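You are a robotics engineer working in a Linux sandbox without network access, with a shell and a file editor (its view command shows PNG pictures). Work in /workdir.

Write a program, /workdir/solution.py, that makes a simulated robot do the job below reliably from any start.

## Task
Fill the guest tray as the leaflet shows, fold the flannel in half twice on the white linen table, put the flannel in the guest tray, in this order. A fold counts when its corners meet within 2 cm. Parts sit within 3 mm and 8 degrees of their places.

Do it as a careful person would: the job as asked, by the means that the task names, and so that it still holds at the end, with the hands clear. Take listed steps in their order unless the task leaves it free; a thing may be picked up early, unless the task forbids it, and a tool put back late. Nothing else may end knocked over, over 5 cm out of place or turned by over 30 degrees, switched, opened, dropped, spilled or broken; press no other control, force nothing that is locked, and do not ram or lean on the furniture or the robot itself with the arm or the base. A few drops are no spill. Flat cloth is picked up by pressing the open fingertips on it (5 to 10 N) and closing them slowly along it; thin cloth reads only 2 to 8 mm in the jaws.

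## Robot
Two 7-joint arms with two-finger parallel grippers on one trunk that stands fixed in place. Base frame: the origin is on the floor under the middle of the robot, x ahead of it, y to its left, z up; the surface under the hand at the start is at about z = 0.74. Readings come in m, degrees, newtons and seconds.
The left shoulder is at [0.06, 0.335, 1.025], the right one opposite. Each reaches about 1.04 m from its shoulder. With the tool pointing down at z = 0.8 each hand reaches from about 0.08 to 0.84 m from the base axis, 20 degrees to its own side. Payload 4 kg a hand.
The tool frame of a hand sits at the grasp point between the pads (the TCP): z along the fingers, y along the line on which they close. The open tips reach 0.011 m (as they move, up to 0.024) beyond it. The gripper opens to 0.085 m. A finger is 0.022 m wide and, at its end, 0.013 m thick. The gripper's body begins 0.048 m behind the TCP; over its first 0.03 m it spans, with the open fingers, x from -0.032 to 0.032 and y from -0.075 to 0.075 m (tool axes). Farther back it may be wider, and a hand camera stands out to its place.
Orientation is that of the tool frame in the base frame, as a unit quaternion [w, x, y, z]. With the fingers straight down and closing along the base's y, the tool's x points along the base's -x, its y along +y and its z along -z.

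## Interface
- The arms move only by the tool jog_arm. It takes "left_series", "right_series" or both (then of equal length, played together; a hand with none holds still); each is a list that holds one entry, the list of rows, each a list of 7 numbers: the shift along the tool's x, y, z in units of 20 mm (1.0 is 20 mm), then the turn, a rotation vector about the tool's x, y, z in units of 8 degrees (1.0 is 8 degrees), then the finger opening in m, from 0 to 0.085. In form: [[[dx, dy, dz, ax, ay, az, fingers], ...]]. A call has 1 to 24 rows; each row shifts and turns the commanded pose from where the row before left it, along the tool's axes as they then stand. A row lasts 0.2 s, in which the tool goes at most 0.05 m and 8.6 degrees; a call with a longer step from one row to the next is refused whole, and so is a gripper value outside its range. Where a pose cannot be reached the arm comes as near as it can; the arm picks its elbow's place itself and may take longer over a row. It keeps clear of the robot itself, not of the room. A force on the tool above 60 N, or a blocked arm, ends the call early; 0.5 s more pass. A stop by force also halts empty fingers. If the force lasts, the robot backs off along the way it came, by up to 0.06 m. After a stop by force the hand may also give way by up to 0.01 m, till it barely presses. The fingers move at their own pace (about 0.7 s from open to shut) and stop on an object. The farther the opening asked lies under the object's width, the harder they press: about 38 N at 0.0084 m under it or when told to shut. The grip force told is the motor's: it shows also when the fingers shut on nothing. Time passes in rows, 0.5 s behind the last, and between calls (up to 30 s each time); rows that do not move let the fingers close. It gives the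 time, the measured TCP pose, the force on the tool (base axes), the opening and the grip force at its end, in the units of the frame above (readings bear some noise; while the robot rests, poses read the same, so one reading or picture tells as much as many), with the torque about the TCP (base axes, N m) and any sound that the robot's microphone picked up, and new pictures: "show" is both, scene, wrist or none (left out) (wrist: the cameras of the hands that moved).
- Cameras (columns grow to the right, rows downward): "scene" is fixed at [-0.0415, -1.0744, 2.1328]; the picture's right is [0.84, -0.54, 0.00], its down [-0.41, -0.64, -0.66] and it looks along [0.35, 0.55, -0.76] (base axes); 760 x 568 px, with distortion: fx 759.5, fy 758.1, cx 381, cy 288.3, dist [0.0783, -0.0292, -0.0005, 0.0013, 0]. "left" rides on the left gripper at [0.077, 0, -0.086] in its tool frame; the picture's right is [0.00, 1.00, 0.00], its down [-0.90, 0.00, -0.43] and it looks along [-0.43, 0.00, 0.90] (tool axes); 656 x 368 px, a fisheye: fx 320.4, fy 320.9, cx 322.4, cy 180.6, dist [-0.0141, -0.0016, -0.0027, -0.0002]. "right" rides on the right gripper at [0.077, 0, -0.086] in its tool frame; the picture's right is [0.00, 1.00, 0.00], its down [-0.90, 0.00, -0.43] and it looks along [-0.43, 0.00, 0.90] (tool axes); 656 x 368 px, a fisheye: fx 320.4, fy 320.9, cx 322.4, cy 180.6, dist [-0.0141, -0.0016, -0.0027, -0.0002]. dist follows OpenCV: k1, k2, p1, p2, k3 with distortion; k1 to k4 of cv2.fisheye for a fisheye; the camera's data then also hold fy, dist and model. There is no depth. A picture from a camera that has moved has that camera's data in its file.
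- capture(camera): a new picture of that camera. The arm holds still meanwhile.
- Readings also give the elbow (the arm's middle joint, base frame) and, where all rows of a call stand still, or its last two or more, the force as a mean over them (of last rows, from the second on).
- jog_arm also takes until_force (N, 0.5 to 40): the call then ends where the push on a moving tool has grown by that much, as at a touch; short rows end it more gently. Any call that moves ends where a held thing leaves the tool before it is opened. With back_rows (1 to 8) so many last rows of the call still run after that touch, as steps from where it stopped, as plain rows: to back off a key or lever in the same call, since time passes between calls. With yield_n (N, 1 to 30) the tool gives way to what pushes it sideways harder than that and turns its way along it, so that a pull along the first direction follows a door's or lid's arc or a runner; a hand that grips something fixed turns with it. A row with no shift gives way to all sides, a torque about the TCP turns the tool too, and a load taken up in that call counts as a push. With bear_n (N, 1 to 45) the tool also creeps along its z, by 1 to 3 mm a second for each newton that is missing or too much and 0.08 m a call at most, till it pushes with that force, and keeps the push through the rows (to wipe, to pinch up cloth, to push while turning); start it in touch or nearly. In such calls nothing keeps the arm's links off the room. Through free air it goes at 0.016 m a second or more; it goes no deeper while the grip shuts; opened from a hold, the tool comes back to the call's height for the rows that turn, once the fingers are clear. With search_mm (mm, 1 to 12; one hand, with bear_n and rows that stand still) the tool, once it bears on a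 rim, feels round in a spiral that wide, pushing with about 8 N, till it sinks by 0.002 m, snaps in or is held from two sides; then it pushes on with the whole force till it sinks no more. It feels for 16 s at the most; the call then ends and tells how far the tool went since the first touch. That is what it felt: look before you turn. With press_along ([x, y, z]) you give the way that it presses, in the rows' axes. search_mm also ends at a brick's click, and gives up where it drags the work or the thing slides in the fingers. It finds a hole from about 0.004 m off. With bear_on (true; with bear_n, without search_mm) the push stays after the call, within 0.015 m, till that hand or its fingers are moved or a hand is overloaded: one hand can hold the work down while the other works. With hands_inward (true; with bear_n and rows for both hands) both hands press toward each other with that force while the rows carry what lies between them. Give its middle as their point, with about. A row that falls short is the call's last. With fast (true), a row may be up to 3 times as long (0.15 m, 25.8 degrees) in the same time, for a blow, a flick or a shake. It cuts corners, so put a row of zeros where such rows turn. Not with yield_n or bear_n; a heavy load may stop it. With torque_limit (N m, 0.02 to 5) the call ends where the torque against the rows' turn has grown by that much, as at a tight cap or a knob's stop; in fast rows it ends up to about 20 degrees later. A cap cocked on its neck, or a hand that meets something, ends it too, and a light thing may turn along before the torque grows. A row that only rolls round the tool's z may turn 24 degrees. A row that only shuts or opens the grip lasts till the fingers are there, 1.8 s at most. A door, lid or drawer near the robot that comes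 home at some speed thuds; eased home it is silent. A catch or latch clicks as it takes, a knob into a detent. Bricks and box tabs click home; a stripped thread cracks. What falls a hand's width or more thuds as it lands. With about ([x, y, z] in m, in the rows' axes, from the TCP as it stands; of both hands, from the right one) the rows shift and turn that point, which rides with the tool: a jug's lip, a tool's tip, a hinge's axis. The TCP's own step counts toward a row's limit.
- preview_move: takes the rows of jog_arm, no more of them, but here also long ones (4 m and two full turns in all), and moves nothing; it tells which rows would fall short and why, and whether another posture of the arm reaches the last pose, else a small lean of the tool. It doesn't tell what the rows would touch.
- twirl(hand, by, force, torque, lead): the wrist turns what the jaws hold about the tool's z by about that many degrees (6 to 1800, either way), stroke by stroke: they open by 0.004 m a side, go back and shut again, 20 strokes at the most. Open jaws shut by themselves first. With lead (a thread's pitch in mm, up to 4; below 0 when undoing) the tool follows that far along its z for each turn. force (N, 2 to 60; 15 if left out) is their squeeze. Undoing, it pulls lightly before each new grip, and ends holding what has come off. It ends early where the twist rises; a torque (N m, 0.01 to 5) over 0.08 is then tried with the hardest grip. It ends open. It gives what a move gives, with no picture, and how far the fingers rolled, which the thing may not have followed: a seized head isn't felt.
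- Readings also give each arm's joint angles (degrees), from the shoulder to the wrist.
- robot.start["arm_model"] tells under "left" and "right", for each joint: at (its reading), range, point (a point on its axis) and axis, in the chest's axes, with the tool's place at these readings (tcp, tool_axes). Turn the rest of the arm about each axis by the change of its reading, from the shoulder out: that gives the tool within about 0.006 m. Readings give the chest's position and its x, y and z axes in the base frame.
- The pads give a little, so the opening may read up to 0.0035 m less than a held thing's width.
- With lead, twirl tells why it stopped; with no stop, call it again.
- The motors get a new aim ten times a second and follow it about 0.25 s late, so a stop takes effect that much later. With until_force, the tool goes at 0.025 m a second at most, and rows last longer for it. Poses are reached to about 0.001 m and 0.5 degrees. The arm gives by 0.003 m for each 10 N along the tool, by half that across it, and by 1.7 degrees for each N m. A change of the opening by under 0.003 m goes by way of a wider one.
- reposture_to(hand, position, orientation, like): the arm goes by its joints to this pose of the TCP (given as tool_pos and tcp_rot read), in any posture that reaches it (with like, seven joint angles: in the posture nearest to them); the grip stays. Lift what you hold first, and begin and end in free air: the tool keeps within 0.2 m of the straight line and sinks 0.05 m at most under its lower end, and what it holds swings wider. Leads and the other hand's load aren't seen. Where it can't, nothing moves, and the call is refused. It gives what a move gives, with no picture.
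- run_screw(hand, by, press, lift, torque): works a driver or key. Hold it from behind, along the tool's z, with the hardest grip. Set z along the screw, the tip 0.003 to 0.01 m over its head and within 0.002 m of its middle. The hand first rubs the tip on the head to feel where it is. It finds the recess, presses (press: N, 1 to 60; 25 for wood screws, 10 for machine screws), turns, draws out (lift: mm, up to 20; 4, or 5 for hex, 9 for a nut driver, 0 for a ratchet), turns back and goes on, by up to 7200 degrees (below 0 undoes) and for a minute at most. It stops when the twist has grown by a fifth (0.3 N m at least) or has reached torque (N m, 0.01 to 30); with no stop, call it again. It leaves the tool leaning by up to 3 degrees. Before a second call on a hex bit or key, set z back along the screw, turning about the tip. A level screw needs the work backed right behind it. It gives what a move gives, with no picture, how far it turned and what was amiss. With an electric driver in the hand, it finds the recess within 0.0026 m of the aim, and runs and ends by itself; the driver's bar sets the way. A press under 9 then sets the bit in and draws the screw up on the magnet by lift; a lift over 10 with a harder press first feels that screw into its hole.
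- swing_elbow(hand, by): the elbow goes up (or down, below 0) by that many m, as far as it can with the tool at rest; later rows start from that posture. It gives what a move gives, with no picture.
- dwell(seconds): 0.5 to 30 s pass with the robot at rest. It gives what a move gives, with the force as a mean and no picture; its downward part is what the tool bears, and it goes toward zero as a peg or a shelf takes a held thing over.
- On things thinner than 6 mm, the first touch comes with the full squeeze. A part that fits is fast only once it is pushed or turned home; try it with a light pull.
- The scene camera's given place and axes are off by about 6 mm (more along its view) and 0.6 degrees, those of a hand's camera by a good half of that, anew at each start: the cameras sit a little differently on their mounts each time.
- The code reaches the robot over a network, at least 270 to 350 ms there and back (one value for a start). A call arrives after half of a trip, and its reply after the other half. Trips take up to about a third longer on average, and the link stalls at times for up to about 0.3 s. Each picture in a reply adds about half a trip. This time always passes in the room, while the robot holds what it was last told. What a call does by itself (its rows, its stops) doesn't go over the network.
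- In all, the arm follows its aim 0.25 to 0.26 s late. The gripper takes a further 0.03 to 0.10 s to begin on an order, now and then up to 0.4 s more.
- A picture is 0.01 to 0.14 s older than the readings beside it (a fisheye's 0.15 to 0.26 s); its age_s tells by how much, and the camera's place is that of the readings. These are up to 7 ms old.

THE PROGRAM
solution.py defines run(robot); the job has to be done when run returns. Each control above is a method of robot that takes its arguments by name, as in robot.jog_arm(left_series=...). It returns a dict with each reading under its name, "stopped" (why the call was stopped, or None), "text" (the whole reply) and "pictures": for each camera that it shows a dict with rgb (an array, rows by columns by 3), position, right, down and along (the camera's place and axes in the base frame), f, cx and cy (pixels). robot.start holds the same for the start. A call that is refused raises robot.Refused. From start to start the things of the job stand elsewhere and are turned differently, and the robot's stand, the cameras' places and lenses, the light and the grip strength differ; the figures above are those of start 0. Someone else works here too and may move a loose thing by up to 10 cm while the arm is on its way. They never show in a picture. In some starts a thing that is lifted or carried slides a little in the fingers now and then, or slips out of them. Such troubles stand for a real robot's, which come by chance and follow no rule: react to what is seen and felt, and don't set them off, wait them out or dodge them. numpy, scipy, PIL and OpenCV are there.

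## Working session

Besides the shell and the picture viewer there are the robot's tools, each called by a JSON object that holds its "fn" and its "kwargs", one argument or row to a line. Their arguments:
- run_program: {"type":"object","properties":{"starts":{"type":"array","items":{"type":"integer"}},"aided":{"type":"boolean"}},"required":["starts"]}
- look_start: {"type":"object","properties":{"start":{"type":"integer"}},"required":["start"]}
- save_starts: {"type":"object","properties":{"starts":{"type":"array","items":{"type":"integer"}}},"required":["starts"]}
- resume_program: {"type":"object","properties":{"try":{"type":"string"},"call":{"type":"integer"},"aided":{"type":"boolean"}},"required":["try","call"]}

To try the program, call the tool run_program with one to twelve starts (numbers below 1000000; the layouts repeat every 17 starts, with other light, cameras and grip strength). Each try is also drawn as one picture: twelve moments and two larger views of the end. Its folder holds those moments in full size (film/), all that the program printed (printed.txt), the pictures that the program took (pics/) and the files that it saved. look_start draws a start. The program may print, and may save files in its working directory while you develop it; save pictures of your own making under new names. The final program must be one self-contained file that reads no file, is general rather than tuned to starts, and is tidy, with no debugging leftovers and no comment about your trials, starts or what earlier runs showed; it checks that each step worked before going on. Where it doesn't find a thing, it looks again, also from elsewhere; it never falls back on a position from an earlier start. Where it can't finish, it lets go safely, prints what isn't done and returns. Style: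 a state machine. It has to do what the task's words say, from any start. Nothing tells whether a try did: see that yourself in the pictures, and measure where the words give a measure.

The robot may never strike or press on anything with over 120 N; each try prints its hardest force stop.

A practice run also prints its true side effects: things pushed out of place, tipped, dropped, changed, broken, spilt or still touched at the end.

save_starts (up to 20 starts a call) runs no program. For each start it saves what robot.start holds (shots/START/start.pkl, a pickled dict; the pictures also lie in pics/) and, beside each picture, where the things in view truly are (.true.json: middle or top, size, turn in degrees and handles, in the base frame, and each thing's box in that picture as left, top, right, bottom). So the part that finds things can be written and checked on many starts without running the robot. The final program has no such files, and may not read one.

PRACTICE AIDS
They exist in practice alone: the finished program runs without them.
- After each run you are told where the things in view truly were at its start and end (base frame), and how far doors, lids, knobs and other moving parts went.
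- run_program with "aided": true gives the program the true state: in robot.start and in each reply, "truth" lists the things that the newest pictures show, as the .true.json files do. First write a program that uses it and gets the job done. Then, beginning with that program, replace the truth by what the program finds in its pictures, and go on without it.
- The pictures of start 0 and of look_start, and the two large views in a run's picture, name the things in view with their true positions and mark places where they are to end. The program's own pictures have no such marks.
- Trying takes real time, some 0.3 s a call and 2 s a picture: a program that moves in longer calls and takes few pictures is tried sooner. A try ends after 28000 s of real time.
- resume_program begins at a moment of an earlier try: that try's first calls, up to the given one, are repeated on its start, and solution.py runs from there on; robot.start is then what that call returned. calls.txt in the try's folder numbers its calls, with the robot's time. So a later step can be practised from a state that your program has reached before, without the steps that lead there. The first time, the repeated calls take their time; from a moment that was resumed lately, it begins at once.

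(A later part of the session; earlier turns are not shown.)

```bash
cd /workdir; cat dev/p2_plan.py
```

```text
# ---------------------------------------------------------------------------
# The arms and the hands
# ---------------------------------------------------------------------------

UPPER_ARM, FOREARM, WRIST_TO_TCP = 0.421, 0.314, 0.3095
CAMERA = np.array([0.077, 0.0, -0.086])
CAMERA_AXIS = unit(np.array([-0.43, 0.0, 0.903]))
WIDE = 0.085
PAD_HALF, FINGER = 0.011, 0.013       # a fingertip's half width and its thickness


def shoulder(hand):
    return np.array([0.06, 0.335 * SIDE[hand], 1.025])


def posture(hand, tool):
    """The joint angles with the elbow up, and the wrist's distance from the shoulder."""
    mirror = np.diag([1.0, -SIDE[hand], 1.0])
    wrist = mirror @ (tool.p - WRIST_TO_TCP * tool.R[:, 2] - shoulder(hand))
    span = np.linalg.norm(wrist)
    bend = np.arccos(np.clip((span ** 2 - UPPER_ARM ** 2 - FOREARM ** 2) / (2 * UPPER_ARM * FOREARM), -1, 1))
    lift = np.arccos(wrist[2] / span) - np.arctan2(FOREARM * np.sin(bend), UPPER_ARM + FOREARM * np.cos(bend))
    q1, q2, q4 = azimuth(wrist), np.degrees(lift), np.degrees(bend)
    rest = (rot("z", q1) @ rot("y", q2 + q4)).T @ mirror @ tool.R @ mirror @ rot("z", 180)
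    q5 = wrap(-azimuth(rest[:, 2]), 180)
    rest = rot("z", q5) @ rest
    q6 = np.degrees(np.arctan2(rest[0, 2], rest[2, 2]))
    q7 = -azimuth((rot("y", -q6) @ rest)[:, 0])
    return np.array([q1, q2, 0.0, q4, q5, q6, q7]), span


def strain(hand, tool):
    """How awkward a tool pose is for the arm: near 0 when easy, infinite when out of reach."""
    q, span = posture(hand, tool)
    roll = abs(q[6]) if abs(q[5]) > 30 else abs(wrap(q[4] + q[6]))
    if not 0.28 < span < 0.725 or abs(q[5]) > 110 or roll > 150 or abs(q[0]) > 85:
        return np.inf
    excess = np.array([(span - 0.70) / 0.02, (0.34 - span) / 0.06, (abs(q[5]) - 95) / 15,
                       (15 - abs(q[5])) / 25, (roll - 100) / 40, (abs(q[4]) - 50) / 50])
    return float(np.sum(np.maximum(excess, 0) ** 2) + 0.1 * (roll / 100) ** 2)


def tip_reach(opening):
    """How far the fingertips reach beyond the TCP."""
    return np.sqrt(0.0575 ** 2 - (opening / 2 - 0.0055) ** 2) - 0.033


def hand_boxes(opening):
    """The hand as boxes (x, y and z ranges) in the tool's frame."""
    y, tip = opening / 2, tip_reach(opening)
    finger = [((-PAD_HALF, PAD_HALF), (y, y + 0.013), (tip - 0.04, tip)),
              ((-0.016, 0.016), (y, y + 0.029), (tip - 0.057, tip - 0.04)),
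              ((-0.014, 0.014), (0.055, 0.073), (-0.09, -0.032))]
    mirrored = [(xs, (-ys[1], -ys[0]), zs) for xs, ys, zs in finger]
    return finger + mirrored + [((-0.02, 0.02), (-0.05, 0.05), (-0.068, -0.046)),
                                ((-0.032, 0.032), (-0.04, 0.04), (-0.095, -0.068)),
                                ((-0.053, -0.028), (-0.018, 0.018), (-0.112, -0.075)),
                                ((0.058, 0.094), (-0.016, 0.016), (-0.11, -0.076)),
                                ((0.03, 0.079), (-0.048, 0.048), (-0.153, -0.133)),
                                ((-0.038, 0.038), (-0.038, 0.038), (-0.2, -0.095))]


@cache
def hand_points(opening):
    """Points all over the hand's surface."""
    points = []
    for box in hand_boxes(opening):
        spacing = 0.012 if box[2][1] > -0.06 else 0.024
        ticks = [np.linspace(low, high, int(np.ceil((high - low) / spacing - 0.1)) + 1) for low, high in box]
        points += [point for point in product(*ticks) if any(c in ends for c, ends in zip(point, box))]
    return np.array(points)


def facing_of(tool):
    """The azimuth of the hand's camera side, whatever the tilt."""
    return azimuth(tool.R[:, 1]) + 90


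def sweep(hand, start, goal, wrist_roll=None):
    """Poses from start to goal that turn the way round which the last joint allows."""
    def bearing(tool):
        return azimuth(tool.p - WRIST_TO_TCP * tool.R[:, 2] - shoulder(hand))

    first, last = (wrap(facing_of(tool) - bearing(tool)) for tool in (start, goal))
    if wrist_roll is not None and abs(first) > 110 and first * wrist_roll * SIDE[hand] > 0:
        first -= 360 * np.sign(first)
    turn = last - first + wrap(bearing(goal) - bearing(start))
    rest = Rotation.from_matrix((rot("z", turn) @ start.R).T @ goal.R).as_rotvec()
    count = int(max(abs(turn) / 30, np.linalg.norm(goal.p - start.p) / 0.12, np.linalg.norm(rest) / 0.5)) + 1
    return [Pose(start.p + s * (goal.p - start.p),
                 rot("z", s * turn) @ start.R @ Rotation.from_rotvec(s * rest).as_matrix())
            for s in np.arange(1, count + 1) / count]


# ---------------------------------------------------------------------------
# Planning a carry
# ---------------------------------------------------------------------------

TILTS = (0, 15, 25, 35, 45, 55)
CRUISE = TABLE + 0.115        # the hand and its load pass over everything at this height
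PICK_PLAY, PLACE_PLAY = 0.018, 0.007   # how much wider than the part the fingers open

Carry = namedtuple("Carry", "price hand grip pick place seat")


def distance_to(prism, points):
    """The distance of points, given in the prism's frame, from it (below 0 inside)."""
    over = np.abs(points[..., :2]) - [prism.half_x - prism.corner, prism.half_y - prism.corner]
    side = np.linalg.norm(np.maximum(over, 0), axis=-1) + np.minimum(over.max(-1), 0) - prism.corner
    if prism.wall:
        side = np.abs(side + prism.wall / 2) - prism.wall / 2
    above = points[..., 2] - prism.top
    return np.hypot(np.maximum(side, 0), np.maximum(above, 0)) + np.minimum(np.maximum(side, above), 0)


class Clutter:
    """What stands on the table, as the hand has to see it."""

    def __init__(self, table_edge):
        self.table_edge = table_edge
        self.items = []

    def add(self, pose, prisms, slack=0.0):
        """`slack` tells how much nearer than usual the hand may come."""
        self.items += [(pose, prism, slack) for prism in prisms]

    def clearance(self, points, target):
        """The least distance from each set of points (..., n, 3) to anything."""
        height = points[..., 2] - TABLE
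        foot = max(self.table_edge + LEAFLET_FOOT, target[0] + 0.045)
        least = np.minimum(height + 0.008, 0.87 * (foot + LEAFLET_SLOPE * height - points[..., 0]))
        for pose, prism, slack in self.items:
            if np.linalg.norm((pose.p - target)[:2]) < 0.25 + max(prism[:2]):
                least = np.minimum(least, distance_to(prism, pose.inverse()(points)) + slack)
        return least.min(-1)


def grasp(grip, facing, tilt):
    """The tool's pose in the part's frame."""
    R = pointing(facing, tilt)
    bite = 0.011 if grip.low > 0.02 else 0.006
    height = grip.low + bite * np.cos(np.radians(tilt)) + PAD_HALF * np.sin(np.radians(tilt))
    return Pose(np.array([*grip.xy, height]) - (tip_reach(grip.width) - bite) * R[:, 2], R)


def aloft(tool, part_pose):
    """The tool lifted till the part in it is at cruising height."""
    return tool.raised(CRUISE - part_pose.p[2])


def grasp_prices(hand, part, pose, tools, opening, clutter):
    """The price of each tool pose for taking the part at `pose`, or leaving it there."""
    prices = np.array([max(strain(hand, tool), strain(hand, aloft(tool, pose))) for tool in tools])
    usable = np.flatnonzero(np.isfinite(prices))
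    if len(usable):
        shape = hand_points(opening)
        points = np.array([tools[i](shape) for i in usable])
        room = clutter.clearance(points, pose.p)
        inside = np.min([distance_to(prism, pose.inverse()(points)).min(-1) for prism in part.prisms], axis=0)
        prices[usable] += np.where((room < 0.003) | (inside < 0.001), np.inf,
                                   (np.maximum(0.013 - room, 0) / 0.006) ** 2)
    return prices


def plan_carry(hand, part, source, seats, clutter):
    """The cheapest way for a hand to bring the part from `source` to one of the poses `seats`."""
    options = []
    for grip, tilt in product(part.grips, TILTS):
        facings = grip.facings or np.arange(0, 360, 10)
        holds = [grasp(grip, facing, tilt) for facing in facings]
        picks = [source * hold for hold in holds]
        pick_prices = grasp_prices(hand, part, source, picks, min(WIDE, grip.width + PICK_PLAY), clutter)
        if not np.isfinite(pick_prices).any():
            continue
        for seat in seats:
            places = [seat.raised(part.drop) * hold for hold in holds]
            place_prices = grasp_prices(hand, part, seat, places, grip.width + PLACE_PLAY, clutter)
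            pairs = ([(i, i) for i in range(len(holds))] if grip.facings else
                     product(np.argsort(pick_prices)[:4], np.argsort(place_prices)[:4]))
            for i, j in pairs:
                turn = abs(wrap(facing_of(picks[i]) - facing_of(places[j])))
                price = grip.price + tilt / 50 + turn / 400 + pick_prices[i] + place_prices[j]
                if np.isfinite(price):
                    goal = Pose(seat.p, places[j].R @ holds[i].R.T)
                    options.append(Carry(price, hand, grip, picks[i], places[j], goal))
    for option in sorted(options, key=lambda option: option.price):
        way = sweep(hand, aloft(option.pick, source), aloft(option.place, option.seat))
        if all(np.isfinite(strain(hand, tool)) for tool in way):
            return option
    return None


# ---------------------------------------------------------------------------
# Planning the hands' poses at the flannel
# ---------------------------------------------------------------------------

# How the fingers take the flannel: their opening, how far the inner one is from the edge, how much higher
# it stands than the outer one, the most that the hand leans for that, and the push.
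Pinch = namedtuple("Pinch", "opening bite step lean force")
HEM = Pinch(0.04, 0.02, 0.0035, 7, 7)         # one layer at its edge
PLEAT = Pinch(0.03, 0.05, 0.0, 0, 6)          # the top layer alone
END = Pinch(0.064, 0.055, 0.0064, 10, 10)     # two layers at their edge
BACK = Pinch(0.07, 0.045, 0.013, 20, 10)      # four layers at their crease
PLEATS = [PLEAT, Pinch(0.04, 0.06, 0.0, 0, 8), Pinch(0.05, 0.07, 0.0, 0, 9)]

Stance = namedtuple("Stance", "price tool tilt")


def first_of(option):
    return option[0]


def pose_prices(hand, tools, clutter, opening):
    """What each tool pose costs in strain and in nearness to things."""
    prices = np.array([strain(hand, tool) for tool in tools])
    usable = np.flatnonzero(np.isfinite(prices))
    if len(usable):
        points = np.array([tools[i](hand_points(opening)) for i in usable])
        points[..., 2] = np.maximum(points[..., 2], TABLE + 0.015)
        prices[usable] += (np.maximum(0.02 - clutter.clearance(points, tools[0].p), 0) / 0.01) ** 2
    return prices


def leaning(xy, height, towards, lean, facing, tilt):
    """A tool pose that closes along the azimuth `towards`, the fingertips trailing the hand by the angle `lean`.

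    The camera faces to the left or right of that way (`facing` is 90 or -90).
    """
    R = rot("z", towards) @ rot("y", lean) @ pointing(facing, tilt)
    return Pose(on_table(xy, height) - tip_reach(0.0) * R[:, 2], R)


def hem_stance(hand, xy, height, inward, width, clutter, pitches=range(0, 35, 5)):
    """The easiest pose for a hand that holds a hem, facing the other hand `width` away, its price and its tilt."""
    tilts = [tilt for tilt in range(0, 55, 5) if tilt == 50 or width / 2 > heading(tilt) @ (0.094, -0.1, 0) + 0.017]
    stances = list(product(tilts, pitches))
    tools = [leaning(xy, height, inward, -pitch, -90 * SIDE[hand], tilt) for tilt, pitch in stances]
    prices = pose_prices(hand, tools, clutter, 0.04) + [(abs(tilt - 20) + pitch) / 20 for tilt, pitch in stances]
    best = np.argmin(prices)
    return Stance(prices[best], tools[best], stances[best][0])


def pinching(pinch, edge, inward, facing, tilt):
    """The waypoints for a pinch at a point of the flannel's edge: the inner finger stays and the outer one comes to it."""
    return [(leaning(edge + (pinch.bite - gap / 2) * heading(inward)[:2], 0.0, inward,
                     -min(pinch.lean, np.degrees(pinch.step / (gap + FINGER))), facing, tilt), gap)
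            for gap in np.linspace(pinch.opening, 0, int(pinch.opening / 0.004) + 1)]


def away(towards):
    """The facing (90 or -90) at which a hand that works across the table has its camera away from the robot."""
    return -90 if heading(towards)[1] > 0 else 90


def drawing(way, origin, towards, facing, tilt, lean=0):
    """The waypoints for a way that gives the fingertips' distances from `origin`, their heights and the openings."""
    return [(leaning(origin + on * heading(towards)[:2], height, towards, lean, facing, tilt), opening)
            for on, height, opening in way]


def way_price(hand, way, clutter):
    """The price of the worst among a way's first, middle and last waypoints."""
    return max(pose_prices(hand, [tool], clutter, opening)[0] for tool, opening in (way[0], way[len(way) // 2], way[-1]))
```

```bash
cd /workdir; cat dev/p8_job.py
```

```text
# ---------------------------------------------------------------------------
# The job
# ---------------------------------------------------------------------------

State = Enum("State", "SURVEY CHOOSE PICK PLACE SEARCH ASSESS SPREAD UNFOLD FOLD_ONCE FOLD_AGAIN SLIDE STOW INSPECT DONE")

# Where each hand looks first (place, facing, slant), and where else the right one can look for parts.
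OVERVIEW = [{"right": ((0.62, -0.16), 90, 0), "left": ((0.62, 0.26), -90, 0)},
            {"right": ((0.62, -0.42), 90, -5), "left": ((0.56, 0.15), 0, 0)}]
LOOKOUTS = [((0.52, -0.42), 0, 0), ((0.5, -0.52), -80, 0), ((0.78, -0.35), 0, 15), ((0.58, -0.12), 10, 0)]
RIM_ROUNDING = 0.0035         # a part that rests on the rim of its seat has sunk by less than this
SQUEEZE = 0.009               # the fingers are told to close this much more than a part is wide


class Looking:
    """Finds things and keeps the scene up to date."""

    def __init__(self, robot):
        self.arms, self.scene = Arms(robot), Scene()

    def look_from(self, goals):
        self.arms.travel(goals, opening=WIDE, look=True)
        return [self.arms.view(hand) for hand in goals]

    def overlook(self, outlooks):
        return self.look_from({hand: gaze(on_table(xy), facing, 0.44, slant)
                               for hand, (xy, facing, slant) in outlooks.items()})

    def park(self, hand):
        if np.linalg.norm(self.arms.tool(hand).p - PARK[hand].p) > 0.02:
            self.arms.travel({hand: PARK[hand]})

    def withdraw(self, hand):
        """Opens a hand that is down among the things and takes it straight up."""
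        arms = self.arms
        if arms.tool(hand).p[2] < CRUISE:
            arms.follow({hand: [arms.tool(hand).raised(0.004)]})
            arms.grip(hand, min(WIDE, arms.gap(hand) + 0.02))
            arms.follow({hand: [arms.tool(hand).raised(0.12)]})

    def look_down(self, target, distance):
        """A view from as straight over the target as either hand gets."""
        def price(option):
            hand, turn, slant = option
            return strain(hand, pose(*option)) + abs(turn) / 200 + slant / 10 - SIDE[hand] * target[1]

        def pose(hand, turn, slant):
            return gaze(target, azimuth(target - shoulder(hand)) + turn, distance, slant)

        best = min(product(SIDE, range(-60, 61, 30), (0, 10, 20, 30)), key=price)
        self.park(OTHER[best[0]])
        return self.look_from({best[0]: pose(*best)})

    def see_tray(self):
        """Makes sure of the tray's place."""
        scene = self.scene
        views = self.look_down(scene.tray.p, 0.36)
        try:
            scene.check_tray(views)
        except Setback:
            scene.find_tray(views + self.overlook(OVERVIEW[0]))
            scene.check_tray(self.look_down(scene.tray.p, 0.36))

    def tray_views(self, hand):
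        """Close views of the tray from different sides and at different slants."""
        target = self.scene.tray((0.02, 0.0, 0.02))
        radial = azimuth(target - shoulder(hand))
        views = []
        for turn, slant in ((-70, -20), (0, 20), (70, -20)):
            options = {(t, s): gaze(target, radial + (turn + t) * SIDE[hand], 0.28, slant + s)
                       for t in (-20, 0, 20) for s in (0, 10, 20, 30)}
            best = min(options, key=lambda key: strain(hand, options[key]) + abs(key[0]) / 100 + key[1] / 30)
            views += self.look_from({hand: options[best]})
        return views

    def survey(self):
        arms, scene = self.arms, self.scene
        views = [view for outlooks in OVERVIEW for view in self.overlook(outlooks)]
        scene.find_tray(views)
        views += self.overlook({"right": LOOKOUTS[0]})
        views += self.tray_views("left")
        self.park("left")
        views += self.tray_views("right")
        scene.edge = find_table_edge(views)
        for hand in SIDE:
            own = [view for view in views if view.camera is arms.cameras[hand]]
            match = fit(own, TRAY_EDGES, scene.tray, TURNING + [0, 0, 0.0005, 0, 0, 0], (20, 14, 8, 5, 3, 2, 2),
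                        calibrate=True)
            if match.share < 0.7 or scene.edge is None:
                raise Setback("the pictures of the tray do not agree")
        scene.move_tray(match.pose)
        scene.find_flannel(views[:4])
        views = own
        for part in scene.parts.values():
            scene.find_part(views[:4], part)
        return State.CHOOSE if all(part.pose for part in scene.parts.values()) else State.SEARCH

    def search(self):
        """Looks over the table till every part is found again."""
        scene = self.scene
        self.park("left")
        views, loose = [], [part for part in scene.parts.values() if part.name not in scene.seated]
        for outlook in [outlooks["right"] for outlooks in OVERVIEW] + LOOKOUTS:
            views += self.overlook({"right": outlook})
            for part in loose[:]:
                if not (part.pose and scene.check_part(views, part)) and len(views) > 1:
                    scene.find_part(views, part)
                    if part.pose:
                        loose.remove(part)
                elif part.pose and len(views) > 1:
                    loose.remove(part)
            if not loose:
                return State.CHOOSE
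        raise Setback("not found: " + ", ".join(part.name for part in loose))


class Filling(Looking):
    """The steps that bring the parts to their seats."""

    part = carry = hold = source = None

    def best_carry(self, part, source, goals, clutter, hands):
        carries = [plan_carry(hand, part, source, goals, clutter) for hand in hands]
        return min(filter(None, carries), key=lambda carry: carry.price, default=None)

    def choose(self):
        """Plans the next part's way to its seat, by a stop in the empty compartment if need be."""
        scene = self.scene
        waiting = next(filter(None, ([p for p in step if p.name not in scene.seated] for step in scene.steps)), None)
        if not waiting:
            return State.ASSESS
        self.part = part = max(waiting, key=lambda p: (scene.over_tray(p.pose.p),
                                                       np.linalg.norm(scene.tray(p.seat) - shoulder("right"))))
        clutter, seats = scene.clutter(part), scene.seats(part)
        in_tray = scene.over_tray(part.pose.p)
        self.carry = self.best_carry(part, part.pose, seats, clutter, SIDE if in_tray else ["right"])
        if not in_tray and (self.carry is None or self.carry.price > 3):
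            stops = [scene.tray * Pose(COMPARTMENT, rot("z", yaw)) for yaw in ((90, -90) if part.oblong else (0,))]
            first = plan_carry("right", part, part.pose, stops, clutter)
            second = first and self.best_carry(part, first.seat, seats, clutter, SIDE)
            if second and (self.carry is None or max(first.price, second.price) + 1 < self.carry.price):
                self.carry = first
        if self.carry is None:
            raise Setback("no way to take it")
        return State.PICK

    def pick(self):
        arms, scene, part, carry = self.arms, self.scene, self.part, self.carry
        hand, width, planned = carry.hand, carry.grip.width, part.pose
        self.park(OTHER[hand])
        views = self.look_from({hand: aloft(carry.pick, planned)})
        if not scene.check_part(views, part):
            raise Setback(f"the {part.name} is not where it was")
        if np.linalg.norm(part.pose.p - planned.p) > 0.006 or part.pose.angle_to(planned) > 5:
            return State.CHOOSE
        self.hold, self.source = carry.pick.inverse() * planned, part.pose
        tool = part.pose * self.hold.inverse()
        arms.move({hand: [(aloft(tool, part.pose), min(WIDE, width + PICK_PLAY))]})
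        if arms.touch(hand, tool):
            raise Setback(f"the fingers met something on the way to the {part.name}")
        arms.move({hand: [tool]})
        arms.grip(hand, max(0.0, width - SQUEEZE))
        if not self.holding():
            raise Setback(f"the fingers did not close on the {part.name}")
        arms.move({hand: [aloft(tool, part.pose)]})
        return State.PLACE

    def holding(self):
        width = self.carry.grip.width
        return max(0.001, width - 0.005) < self.arms.gap(self.carry.hand) < width + 0.004

    def place(self):
        arms, scene, part, carry = self.arms, self.scene, self.part, self.carry
        hand, seat = carry.hand, scene.tray.inverse() * carry.seat
        final = np.linalg.norm(seat.p - part.seat) < 0.01
        part.pose = None
        arms.travel({hand: aloft(carry.place, carry.seat)}, look=True)
        if not self.holding():
            raise Setback(f"the {part.name} has left the fingers")
        view = arms.view(hand)
        scene.check_tray([view], [(view.tool * self.hold)(cloud) for cloud in part.bodies])
        seat = scene.tray * seat
        if final and not part.drop:
            self.insert(seat)
        else:
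            self.set_down(seat, part.drop * final)
        self.release(seat)
        view = arms.view(hand)
        scene.check_tray([view])
        if not scene.check_part([view], part):
            raise Setback(f"the {part.name} is not where it was put")
        if final:
            scene.seated.add(part.name)
        return State.CHOOSE

    def set_down(self, pose, drop=0.0):
        """Lowers the held part till it stands at `pose`, or hangs `drop` over it."""
        hand, tool = self.carry.hand, pose * self.hold.inverse()
        if self.arms.touch(hand, tool.raised(0.012)):
            raise Setback(f"something is in the way of the {self.part.name}")
        self.arms.touch(hand, tool.raised(drop or -0.003), step=0.003)

    def insert(self, seat):
        """Sets the held part into its seat; where it lands on the rim, the torque tells which way to shift."""
        arms, hand, depth, tool = self.arms, self.carry.hand, self.part.depth, seat * self.hold.inverse()
        if arms.touch(hand, tool.raised(depth + 0.008)):
            raise Setback(f"something is in the way of the {self.part.name}")
        for _ in range(6):
            arms.move({hand: [tool.raised(depth + 0.007)]}, still=1)
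            idle = arms.wrench(hand)
            arms.bear(hand, 7, depth + 0.007)
            now = arms.tool(hand)
            if now.p[2] - tool.p[2] < depth - RIM_ROUNDING:
                return
            force, torque = arms.wrench(hand) - idle
            torque -= np.cross((now * self.hold).p - now.p, force)
            arms.move({hand: [now.raised(0.008)]})
            tool = tool.shifted(0.0015 * unit(np.cross(torque, UP)))
        raise Setback(f"the {self.part.name} does not go in")

    def release(self, pose):
        """Lets go of the part, which stands at `pose`, and looks down at it."""
        arms, hand = self.arms, self.carry.hand
        tool = arms.tool(hand)
        arms.move({hand: [tool.raised(0.002), (tool.raised(0.002), self.carry.grip.width + PLACE_PLAY)]}, still=2)
        self.part.pose = pose
        arms.move({hand: [tool.raised(0.04), aloft(tool, pose)]}, step=0.02)
        arms.grip(hand, WIDE, look=True)

    def put_back(self):
        """Returns the held part to where it was taken from."""
        self.arms.travel({self.carry.hand: aloft(self.source * self.hold.inverse(), self.source)})
        self.set_down(self.source)
        self.release(self.source)
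```

```bash
cd /workdir; cat dev/p3_view.py dev/p4_fit.py
```

```text
# ---------------------------------------------------------------------------
# Pictures
# ---------------------------------------------------------------------------

# Hue, its spread, the least saturation and the greatest brightness.
COLOURS = {"wood": (61, 6.5, 0.3, 2.0), "yellow": (76, 8.5, 0.42, 2.0), "orange": (55, 12, 0.42, 2.0),
           "brown": (46, 13, 0.16, 0.55), "pink": (26, 16, 0.12, 2.0), "green": (156, 22, 0.14, 2.0),
           "teal": (-151, 14, 0.3, 2.0), "blue": (-115, 16, 0.2, 2.0)}


def gaze(target, facing, distance, slant=0.0):
    """The tool pose whose camera looks at `target`; `slant` swings the look towards `facing`."""
    R = pointing(facing, np.degrees(np.arcsin(-CAMERA_AXIS[0])) + slant)
    return Pose(np.asarray(target) - R @ (distance * CAMERA_AXIS + CAMERA), R)


class Camera:
    """What is learnt about one hand camera: how it sits on its mount, and its colour cast."""

    def __init__(self):
        self.mount = np.zeros(6)
        self.white = None


def nudge(step):
    """The small motion given by a shift and a rotation vector."""
    return Pose(step[:3], Rotation.from_rotvec(step[3:]).as_matrix())


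class Sheet:
    """A raster on the table: rows run along x, columns along y."""

    def __init__(self, low, high, cell):
        self.low, self.cell = np.array(low[:2]), cell
        self.xy = np.stack(np.meshgrid(*(np.arange(a, b, cell) for a, b in zip(low[:2], high[:2])), indexing="ij"), -1)

    def points(self, height):
        return np.dstack([self.xy, np.full(self.xy.shape[:2], TABLE + height)])

    def lay(self, views, image_of, height):
        """The views' images as they fall on the plane at `height`, averaged, and where any is seen."""
        total, count = np.zeros((2, *self.xy.shape[:2]), np.float32)
        for view in views:
            pixels = view.project(self.points(height))
            seen = view.sees(pixels)
            total += seen * view.sample(image_of(view).astype(np.float32), pixels)
            count += seen
        return total / np.maximum(count, 1), count > 0

    def stencil(self, prism, yaw, reach):
        """The distance from the prism's side for the cells around a middle one."""
        ticks = np.arange(-int(reach / self.cell), int(reach / self.cell) + 1) * self.cell
        cells = np.stack(np.meshgrid(ticks, ticks, [-1.0], indexing="ij"), -1)[:, :, 0]
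        return distance_to(prism._replace(wall=0.0), cells @ rot("z", yaw))


class View:
    """One picture of a hand camera."""

    def __init__(self, picture, camera, tool, opening):
        self.rgb, self.camera, self.tool = np.asarray(picture["rgb"]), camera, tool
        # The place that comes with the picture is offset against the tool's reading, which the hand goes by.
        self.given = Pose(tool(CAMERA), np.array([picture[k] for k in ("right", "down", "along")]).T)
        self.focal = np.array([picture["f"], picture["fy"]])
        self.centre = np.array([picture["cx"], picture["cy"]])
        self.warp = np.r_[np.asarray(picture["dist"])[::-1], 1.0]
        self.opening = opening
        self.clear = self.clear_of_hand()
        self.tones = self.balanced()

    @property
    def pose(self):
        return self.given * nudge(self.camera.mount)

    def project(self, points, mount=None):
        pose = self.pose if mount is None else self.given * nudge(mount)
        local = pose.inverse()(points)
        radius = np.hypot(local[..., 0], local[..., 1]) + 1e-12
        angle = np.arctan2(radius, local[..., 2])
        bent = angle * np.polyval(self.warp, np.minimum(angle, 1.3) ** 2)
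        return local[..., :2] * (bent / radius)[..., None] * self.focal + self.centre

    def silhouette(self, clouds, grow=0):
        """The pixels covered by convex clouds of points."""
        mask = np.zeros(self.rgb.shape[:2], np.uint8)
        for cloud in clouds:
            cv2.fillConvexPoly(mask, cv2.convexHull(np.round(self.project(cloud)).astype(np.int32)), 1)
        return cv2.dilate(mask, np.ones((2 * grow + 1,) * 2, np.uint8)) > 0

    def clear_of_hand(self):
        """The pixels that show the room rather than the hand or the lens's rim."""
        y, tip = self.opening / 2, tip_reach(self.opening)
        clouds = [self.tool(list(product(*box))) for box in hand_boxes(self.opening)[:6]]
        clouds.append(self.tool(list(product((-0.02, 0.02), (-0.035, 0.035), (-0.052, -0.07)))))
        for side in (-1, 1):
            link = [(x, side * at, z) for x in (-0.019, 0.019) for at, z in
                    ((y, tip - 0.044), (y + 0.014, tip - 0.044), (0.006, -0.077), (0.02, -0.077))]
            clouds.append(self.tool(link))
        rows, columns = np.indices(self.rgb.shape[:2])
        inside = np.hypot(columns - self.centre[0], rows - self.centre[1]) < 315
        inside[:3] = inside[-3:] = False
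        return inside & ~self.silhouette(clouds, 4 if self.camera.mount.any() else 14)

    def balanced(self):
        """Brightness, red against green and yellow against blue, with the table's white as (1, 0, 0)."""
        smooth = cv2.GaussianBlur(self.rgb.astype(np.float32), (0, 0), 0.7)
        if self.camera.white is None:
            pixels = self.project(Sheet((0.45, -0.5), (0.78, 0.6), 0.01).points(0.0))
            colours = self.sample(smooth, pixels[self.sees(pixels)])
            white = np.median(colours[colours[:, 2] >= np.percentile(colours[:, 2], 70)], axis=0)
            self.camera.white = white / white.mean()
        red, green, blue = cv2.split(smooth / self.camera.white)
        level = max(10.0, np.percentile(np.maximum(red, green)[self.clear], 75))
        return np.dstack([(red + green + blue) / 3, red - green, (red + green) / 2 - blue]) / np.float32(level)

    @cached_property
    def colours(self):
        """Hue, saturation and brightness of each pixel."""
        light, reddish, yellowish = cv2.split(cv2.GaussianBlur(self.tones, (0, 0), 1.0))
        return np.degrees(np.arctan2(yellowish, reddish)), np.hypot(reddish, yellowish) / (light + 0.04), light

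    def coloured(self, name):
        """The pixels that have the named colour."""
        hue, saturation, light = self.colours
        middle, spread, least, brightest = COLOURS[name]
        return (np.abs(wrap(hue - middle)) < spread) & (saturation > least) & (light < brightest)

    def sample(self, image, pixels):
        flat = pixels.reshape(-1, 2).astype(np.float32)
        padded = np.resize(flat, (-(-len(flat) // 1024), 1024, 2))
        values = cv2.remap(image, padded[..., 0], padded[..., 1], cv2.INTER_LINEAR)
        return values.reshape(-1, *image.shape[2:])[:len(flat)].reshape(pixels.shape[:-1] + image.shape[2:])

    def sees(self, pixels, mask=None):
        return self.sample((self.clear if mask is None else mask).astype(np.uint8), pixels) > 0


# ---------------------------------------------------------------------------
# Fitting shapes to pictures
# ---------------------------------------------------------------------------

TONE_WEIGHTS = np.array([0.5, 3.0, 2.0])
FAINTEST_EDGE = 0.025
# How far a shape is expected to be off: shift along and turn about its x, y and z (radians).
SLIDING = np.array([0.02, 0.02, 0, 0, 0, 0])
TURNING = np.array([0.02, 0.02, 0, 0, 0, 0.3])
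MOUNT_PLAY = np.array([0.005, 0.005, 0.005, 0.01, 0.01, 0.01])

# `share` of the `count` points of the shape's edges that are in view lie on edges of the pictures.
Match = namedtuple("Match", "pose share count")


def contour(view, edge, pose):
    """Points along an edge as the view sees it, and the same a little farther along."""
    line = edge.points
    if edge.solid:
        rays = unit(view.pose.inverse()(pose(line)))
        ahead = unit(rays.mean(0))
        across = unit(np.cross(ahead, (0.1, 1.0, 0.0)))
        flat = rays @ np.array([across, np.cross(ahead, across)]).T / np.maximum(rays @ ahead, 0.02)[:, None]
        line = line[cv2.convexHull(flat.astype(np.float32), returnPoints=False)[:, 0]]
    line = np.vstack([line, line[:1]])
    along = np.r_[0, np.cumsum(np.linalg.norm(np.diff(view.project(pose(line)), axis=0), axis=1))]
    at = np.linspace(0, along[-1], max(12, int(along[-1] / 3)), endpoint=False)
    return [np.array([np.interp((at + ahead) % along[-1], along, c) for c in line.T]).T for ahead in (0, -2, 2)]


def edge_points(view, edges, pose, hidden, reach):
    """Looks for a shape's edges within `reach` pixels of where they should be.

    Gives the shape's points that are in view, their normals in the picture, the places
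    found for them, and whether an edge was found there.
    """
    found = []
    for index, edge in enumerate(edges):
        points, before, after = contour(view, edge, pose)
        pixels = view.project(pose(points))
        normals = unit(view.project(pose(after)) - view.project(pose(before)))[:, ::-1] * [1, -1]
        normals *= np.sign(np.sum(normals * (pixels - pixels.mean(0))))
        free = view.clear & ~view.silhouette([pose(e.points) for e in edges[index + 1:] if e.solid]) & ~hidden
        keep = view.sees(pixels + 2 * normals, free) & view.sees(pixels - 2 * normals, free)
        if not keep.any():
            continue
        points, pixels, normals = points[keep], pixels[keep], normals[keep]
        steps = np.arange(-reach - 1.5, reach + 1.6, 0.5)
        probes = pixels[:, None] + steps[:, None] * normals[:, None]
        profile = view.sample(view.tones, probes)
        slope = profile[:, :-4] - profile[:, 4:]
        strength = np.linalg.norm(slope * TONE_WEIGHTS, axis=-1) if edge.contrast is None else slope @ edge.contrast
        strength, steps = strength * view.sees(probes, free)[:, 2:-2], steps[2:-2]
        best = 1 + np.argmax((strength * np.exp(-0.5 * (steps / reach) ** 2))[:, 1:-1], axis=1)
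        low, peak, high = (strength[np.arange(len(best)), best + k] for k in (-1, 0, 1))
        offset = steps[best] + 0.5 * np.clip(0.5 * (high - low) / np.maximum(2 * peak - low - high, 1e-6), -1, 1)
        found.append((points, normals, pixels + offset[:, None] * normals,
                      (peak > FAINTEST_EDGE) & (peak > 0.97 * np.maximum(low, high))))
    return [np.concatenate(column) for column in zip(*found)]


def fit(views, edges, pose, play, reaches=(10, 6, 4, 2.5, 2), others=(), frame=None, calibrate=False):
    """Moves a shape till its edges lie on those in the pictures.

    `play` counts along the axes of `frame`, else the shape's own.  `others` are clouds
    that may hide it.  With `calibrate` the cameras' mounts are fitted as well.
    """
    frame = frame or pose
    inner = frame.inverse() * pose
    cameras = list({view.camera: None for view in views}) if calibrate else []
    scale = np.concatenate([play] + [MOUNT_PLAY] * len(cameras))
    free = np.flatnonzero(scale)
    state = np.concatenate([np.zeros(6)] + [camera.mount for camera in cameras])
    hidden = [view.silhouette(others, 3) for view in views]

    def misses(state):
        moved = frame * nudge(state[:6]) * inner
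        mounts = dict(zip(cameras, state[6:].reshape(-1, 6)))
        return np.concatenate([np.sum((view.project(moved(points), mounts.get(view.camera)) - aims) * normals, axis=1)
                               for view, (points, normals, aims, _) in sightings])

    for reach in reaches:
        sightings = [(view, edge_points(view, edges, pose, mask, reach)) for view, mask in zip(views, hidden)]
        sightings = [(view, found) for view, found in sightings if found]
        if not sightings:
            return Match(pose, 0.0, 0)
        valid = np.concatenate([found[3] for _, found in sightings])
        miss = misses(state)
        slopes = np.array([misses(state + 1e-3 * scale * (np.arange(len(state)) == i)) - miss for i in free]).T * 1e3
        step = np.zeros(len(free))
        for _ in range(4):
            weights = valid / (1 + ((miss + slopes @ step) / max(0.5, reach / 4)) ** 2)
            step = -np.linalg.solve(slopes.T * weights @ slopes + np.eye(len(free)),
                                    slopes.T * weights @ miss + state[free] / scale[free])
        state[free] += step * scale[free]
        pose = frame * nudge(state[:6]) * inner
        for camera, mount in zip(cameras, state[6:].reshape(-1, 6)):
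            camera.mount = mount.copy()
    return Match(pose, float(np.mean(valid & (np.abs(misses(state)) < 1.3))), len(valid))


# ---------------------------------------------------------------------------
# Finding the table's edge, the tray and the parts
# ---------------------------------------------------------------------------

WORKSPACE = ((0.28, -0.78), (1.06, 0.8))


def peaks(sheet, evidence, kernels, count):
    """The poses at which a kernel (given for each yaw) fits the evidence best, with their scores."""
    scores = np.array([cv2.filter2D(evidence, -1, kernel.astype(np.float32), borderType=cv2.BORDER_CONSTANT)
                       for kernel in kernels.values()])
    best, found = scores.max(0), []
    for _ in range(count):
        cell = np.unravel_index(np.argmax(best), best.shape)
        found.append((upright(sheet.xy[cell], list(kernels)[np.argmax(scores[:, cell[0], cell[1]])]), best[cell]))
        best = np.where(np.linalg.norm(sheet.xy - sheet.xy[cell], axis=-1) < 0.03, -np.inf, best)
    return found


def balance(positive, negative):
    return positive / positive.sum() - negative / negative.sum()


def spot_tray(views):
    """Where the tray seems to be, both ways round."""
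    sheet = Sheet(*WORKSPACE, 0.005)
    wood, _ = sheet.lay(views, lambda view: view.coloured("wood"), 0.02)
    stencils = {yaw: sheet.stencil(TRAY_PRISMS[0][1], yaw, 0.23) for yaw in range(-90, 90, 3)}
    (pose, score), = peaks(sheet, wood, {yaw: balance((d < 0) & (d > -0.04), (d > 0) & (d < 0.02))
                                         for yaw, d in stencils.items()}, 1)
    return [pose, pose * Pose(R=rot("z", 180))] if score > 0.35 else []


def spot_part(views, part, region, others):
    """Places within the region at which the part may stand."""
    prism, sheet = part.prisms[0], Sheet(*region, 0.002)
    stencils = {yaw: sheet.stencil(prism, yaw, 0.06) for yaw in (range(-90, 90, 10) if part.oblong else [0])}
    if part.colour:
        kernels = {yaw: balance(d < 0, (d > 0.012) & (d < 0.025)) for yaw, d in stencils.items()}
    else:
        kernels = {yaw: balance(np.abs(d + 0.002) < 0.002, np.abs(np.abs(d + 0.002) - 0.008) < 0.003)
                   for yaw, d in stencils.items()}
    places = []
    for view in views:
        free = ~view.silhouette(others, 3)
        image = patches(view.coloured(part.colour) & free) if part.colour else bright_lines(view) * free
        evidence, _ = sheet.lay([view], lambda _: image, prism.top / 2 if part.colour else prism.top)
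        places += [(score, pose) for pose, score in peaks(sheet, evidence, kernels, 3) if score > 0.15]
    distinct = []
    for _, pose in sorted(places, key=lambda place: -place[0]):
        if all(np.linalg.norm(pose.p - other.p) > 0.008 for other in distinct):
            distinct.append(pose)
    return distinct[:8]


def patches(mask):
    """The mask without specks, and with the gaps and holes in its patches filled."""
    mask = cv2.morphologyEx(mask.astype(np.uint8), cv2.MORPH_OPEN, np.ones((2, 2), np.uint8))
    mask = cv2.morphologyEx(mask, cv2.MORPH_CLOSE, np.ones((11, 11), np.uint8))
    for outline in cv2.findContours(mask, cv2.RETR_EXTERNAL, cv2.CHAIN_APPROX_SIMPLE)[0]:
        cv2.fillConvexPoly(mask, cv2.convexHull(outline), 1)
    return mask


def bright_lines(view):
    """How clearly each pixel lies on a thin white line."""
    light = view.tones[..., 0]
    lines = cv2.morphologyEx(light, cv2.MORPH_TOPHAT, cv2.getStructuringElement(cv2.MORPH_ELLIPSE, (11, 11)))
    return np.clip(lines / (0.12 * light + 0.01), 0, 1) * (view.colours[1] < 0.12) * (light > 0.55)


def colour_share(views, part, pose, others):
    """How much of the part's place in the pictures has its colour."""
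    good = total = 0
    for view in views:
        place = (view.silhouette([pose(part.bodies[0])]) & view.clear
                 & ~view.silhouette([pose(cloud) for cloud in part.bodies[1:]] + list(others)))
        fitting = view.coloured(part.colour) if part.colour else (view.colours[1] < 0.15) & (view.colours[2] > 0.3)
        good, total = good + np.sum(place & fitting), total + np.sum(place)
    return good / max(total, 1)


def confirm(views, part, pose, others=(), reaches=(10, 6, 4, 2.5, 2)):
    """Fits the part near `pose`; None if it isn't there."""
    match = fit(views, part.edges, pose, TURNING if part.oblong else SLIDING, reaches, others)
    colour = colour_share(views, part, match.pose, others)
    convincing = match.count >= 20 and match.share > (0.3 if part.colour and colour > 0.65 else 0.55) and colour > 0.12
    return match if convincing else None


def find_table_edge(views):
    """The x of the table's near edge."""
    sheet = Sheet((0.26, -0.5), (0.52, 0.6), 0.001)
    places = []
    for view in views:
        light, seen = sheet.lay([view], lambda view: view.tones[..., 0], 0.0)
        rise = (light[4:] - light[:-4]) * cv2.erode(seen.astype(np.uint8), np.ones((9, 9), np.uint8))[2:-2]
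        places += list(sheet.xy[2 + np.argmax(rise, axis=0), 0, 0][rise.max(0) > 0.15])
    return float(np.median(places)) if len(places) > 100 else None
```

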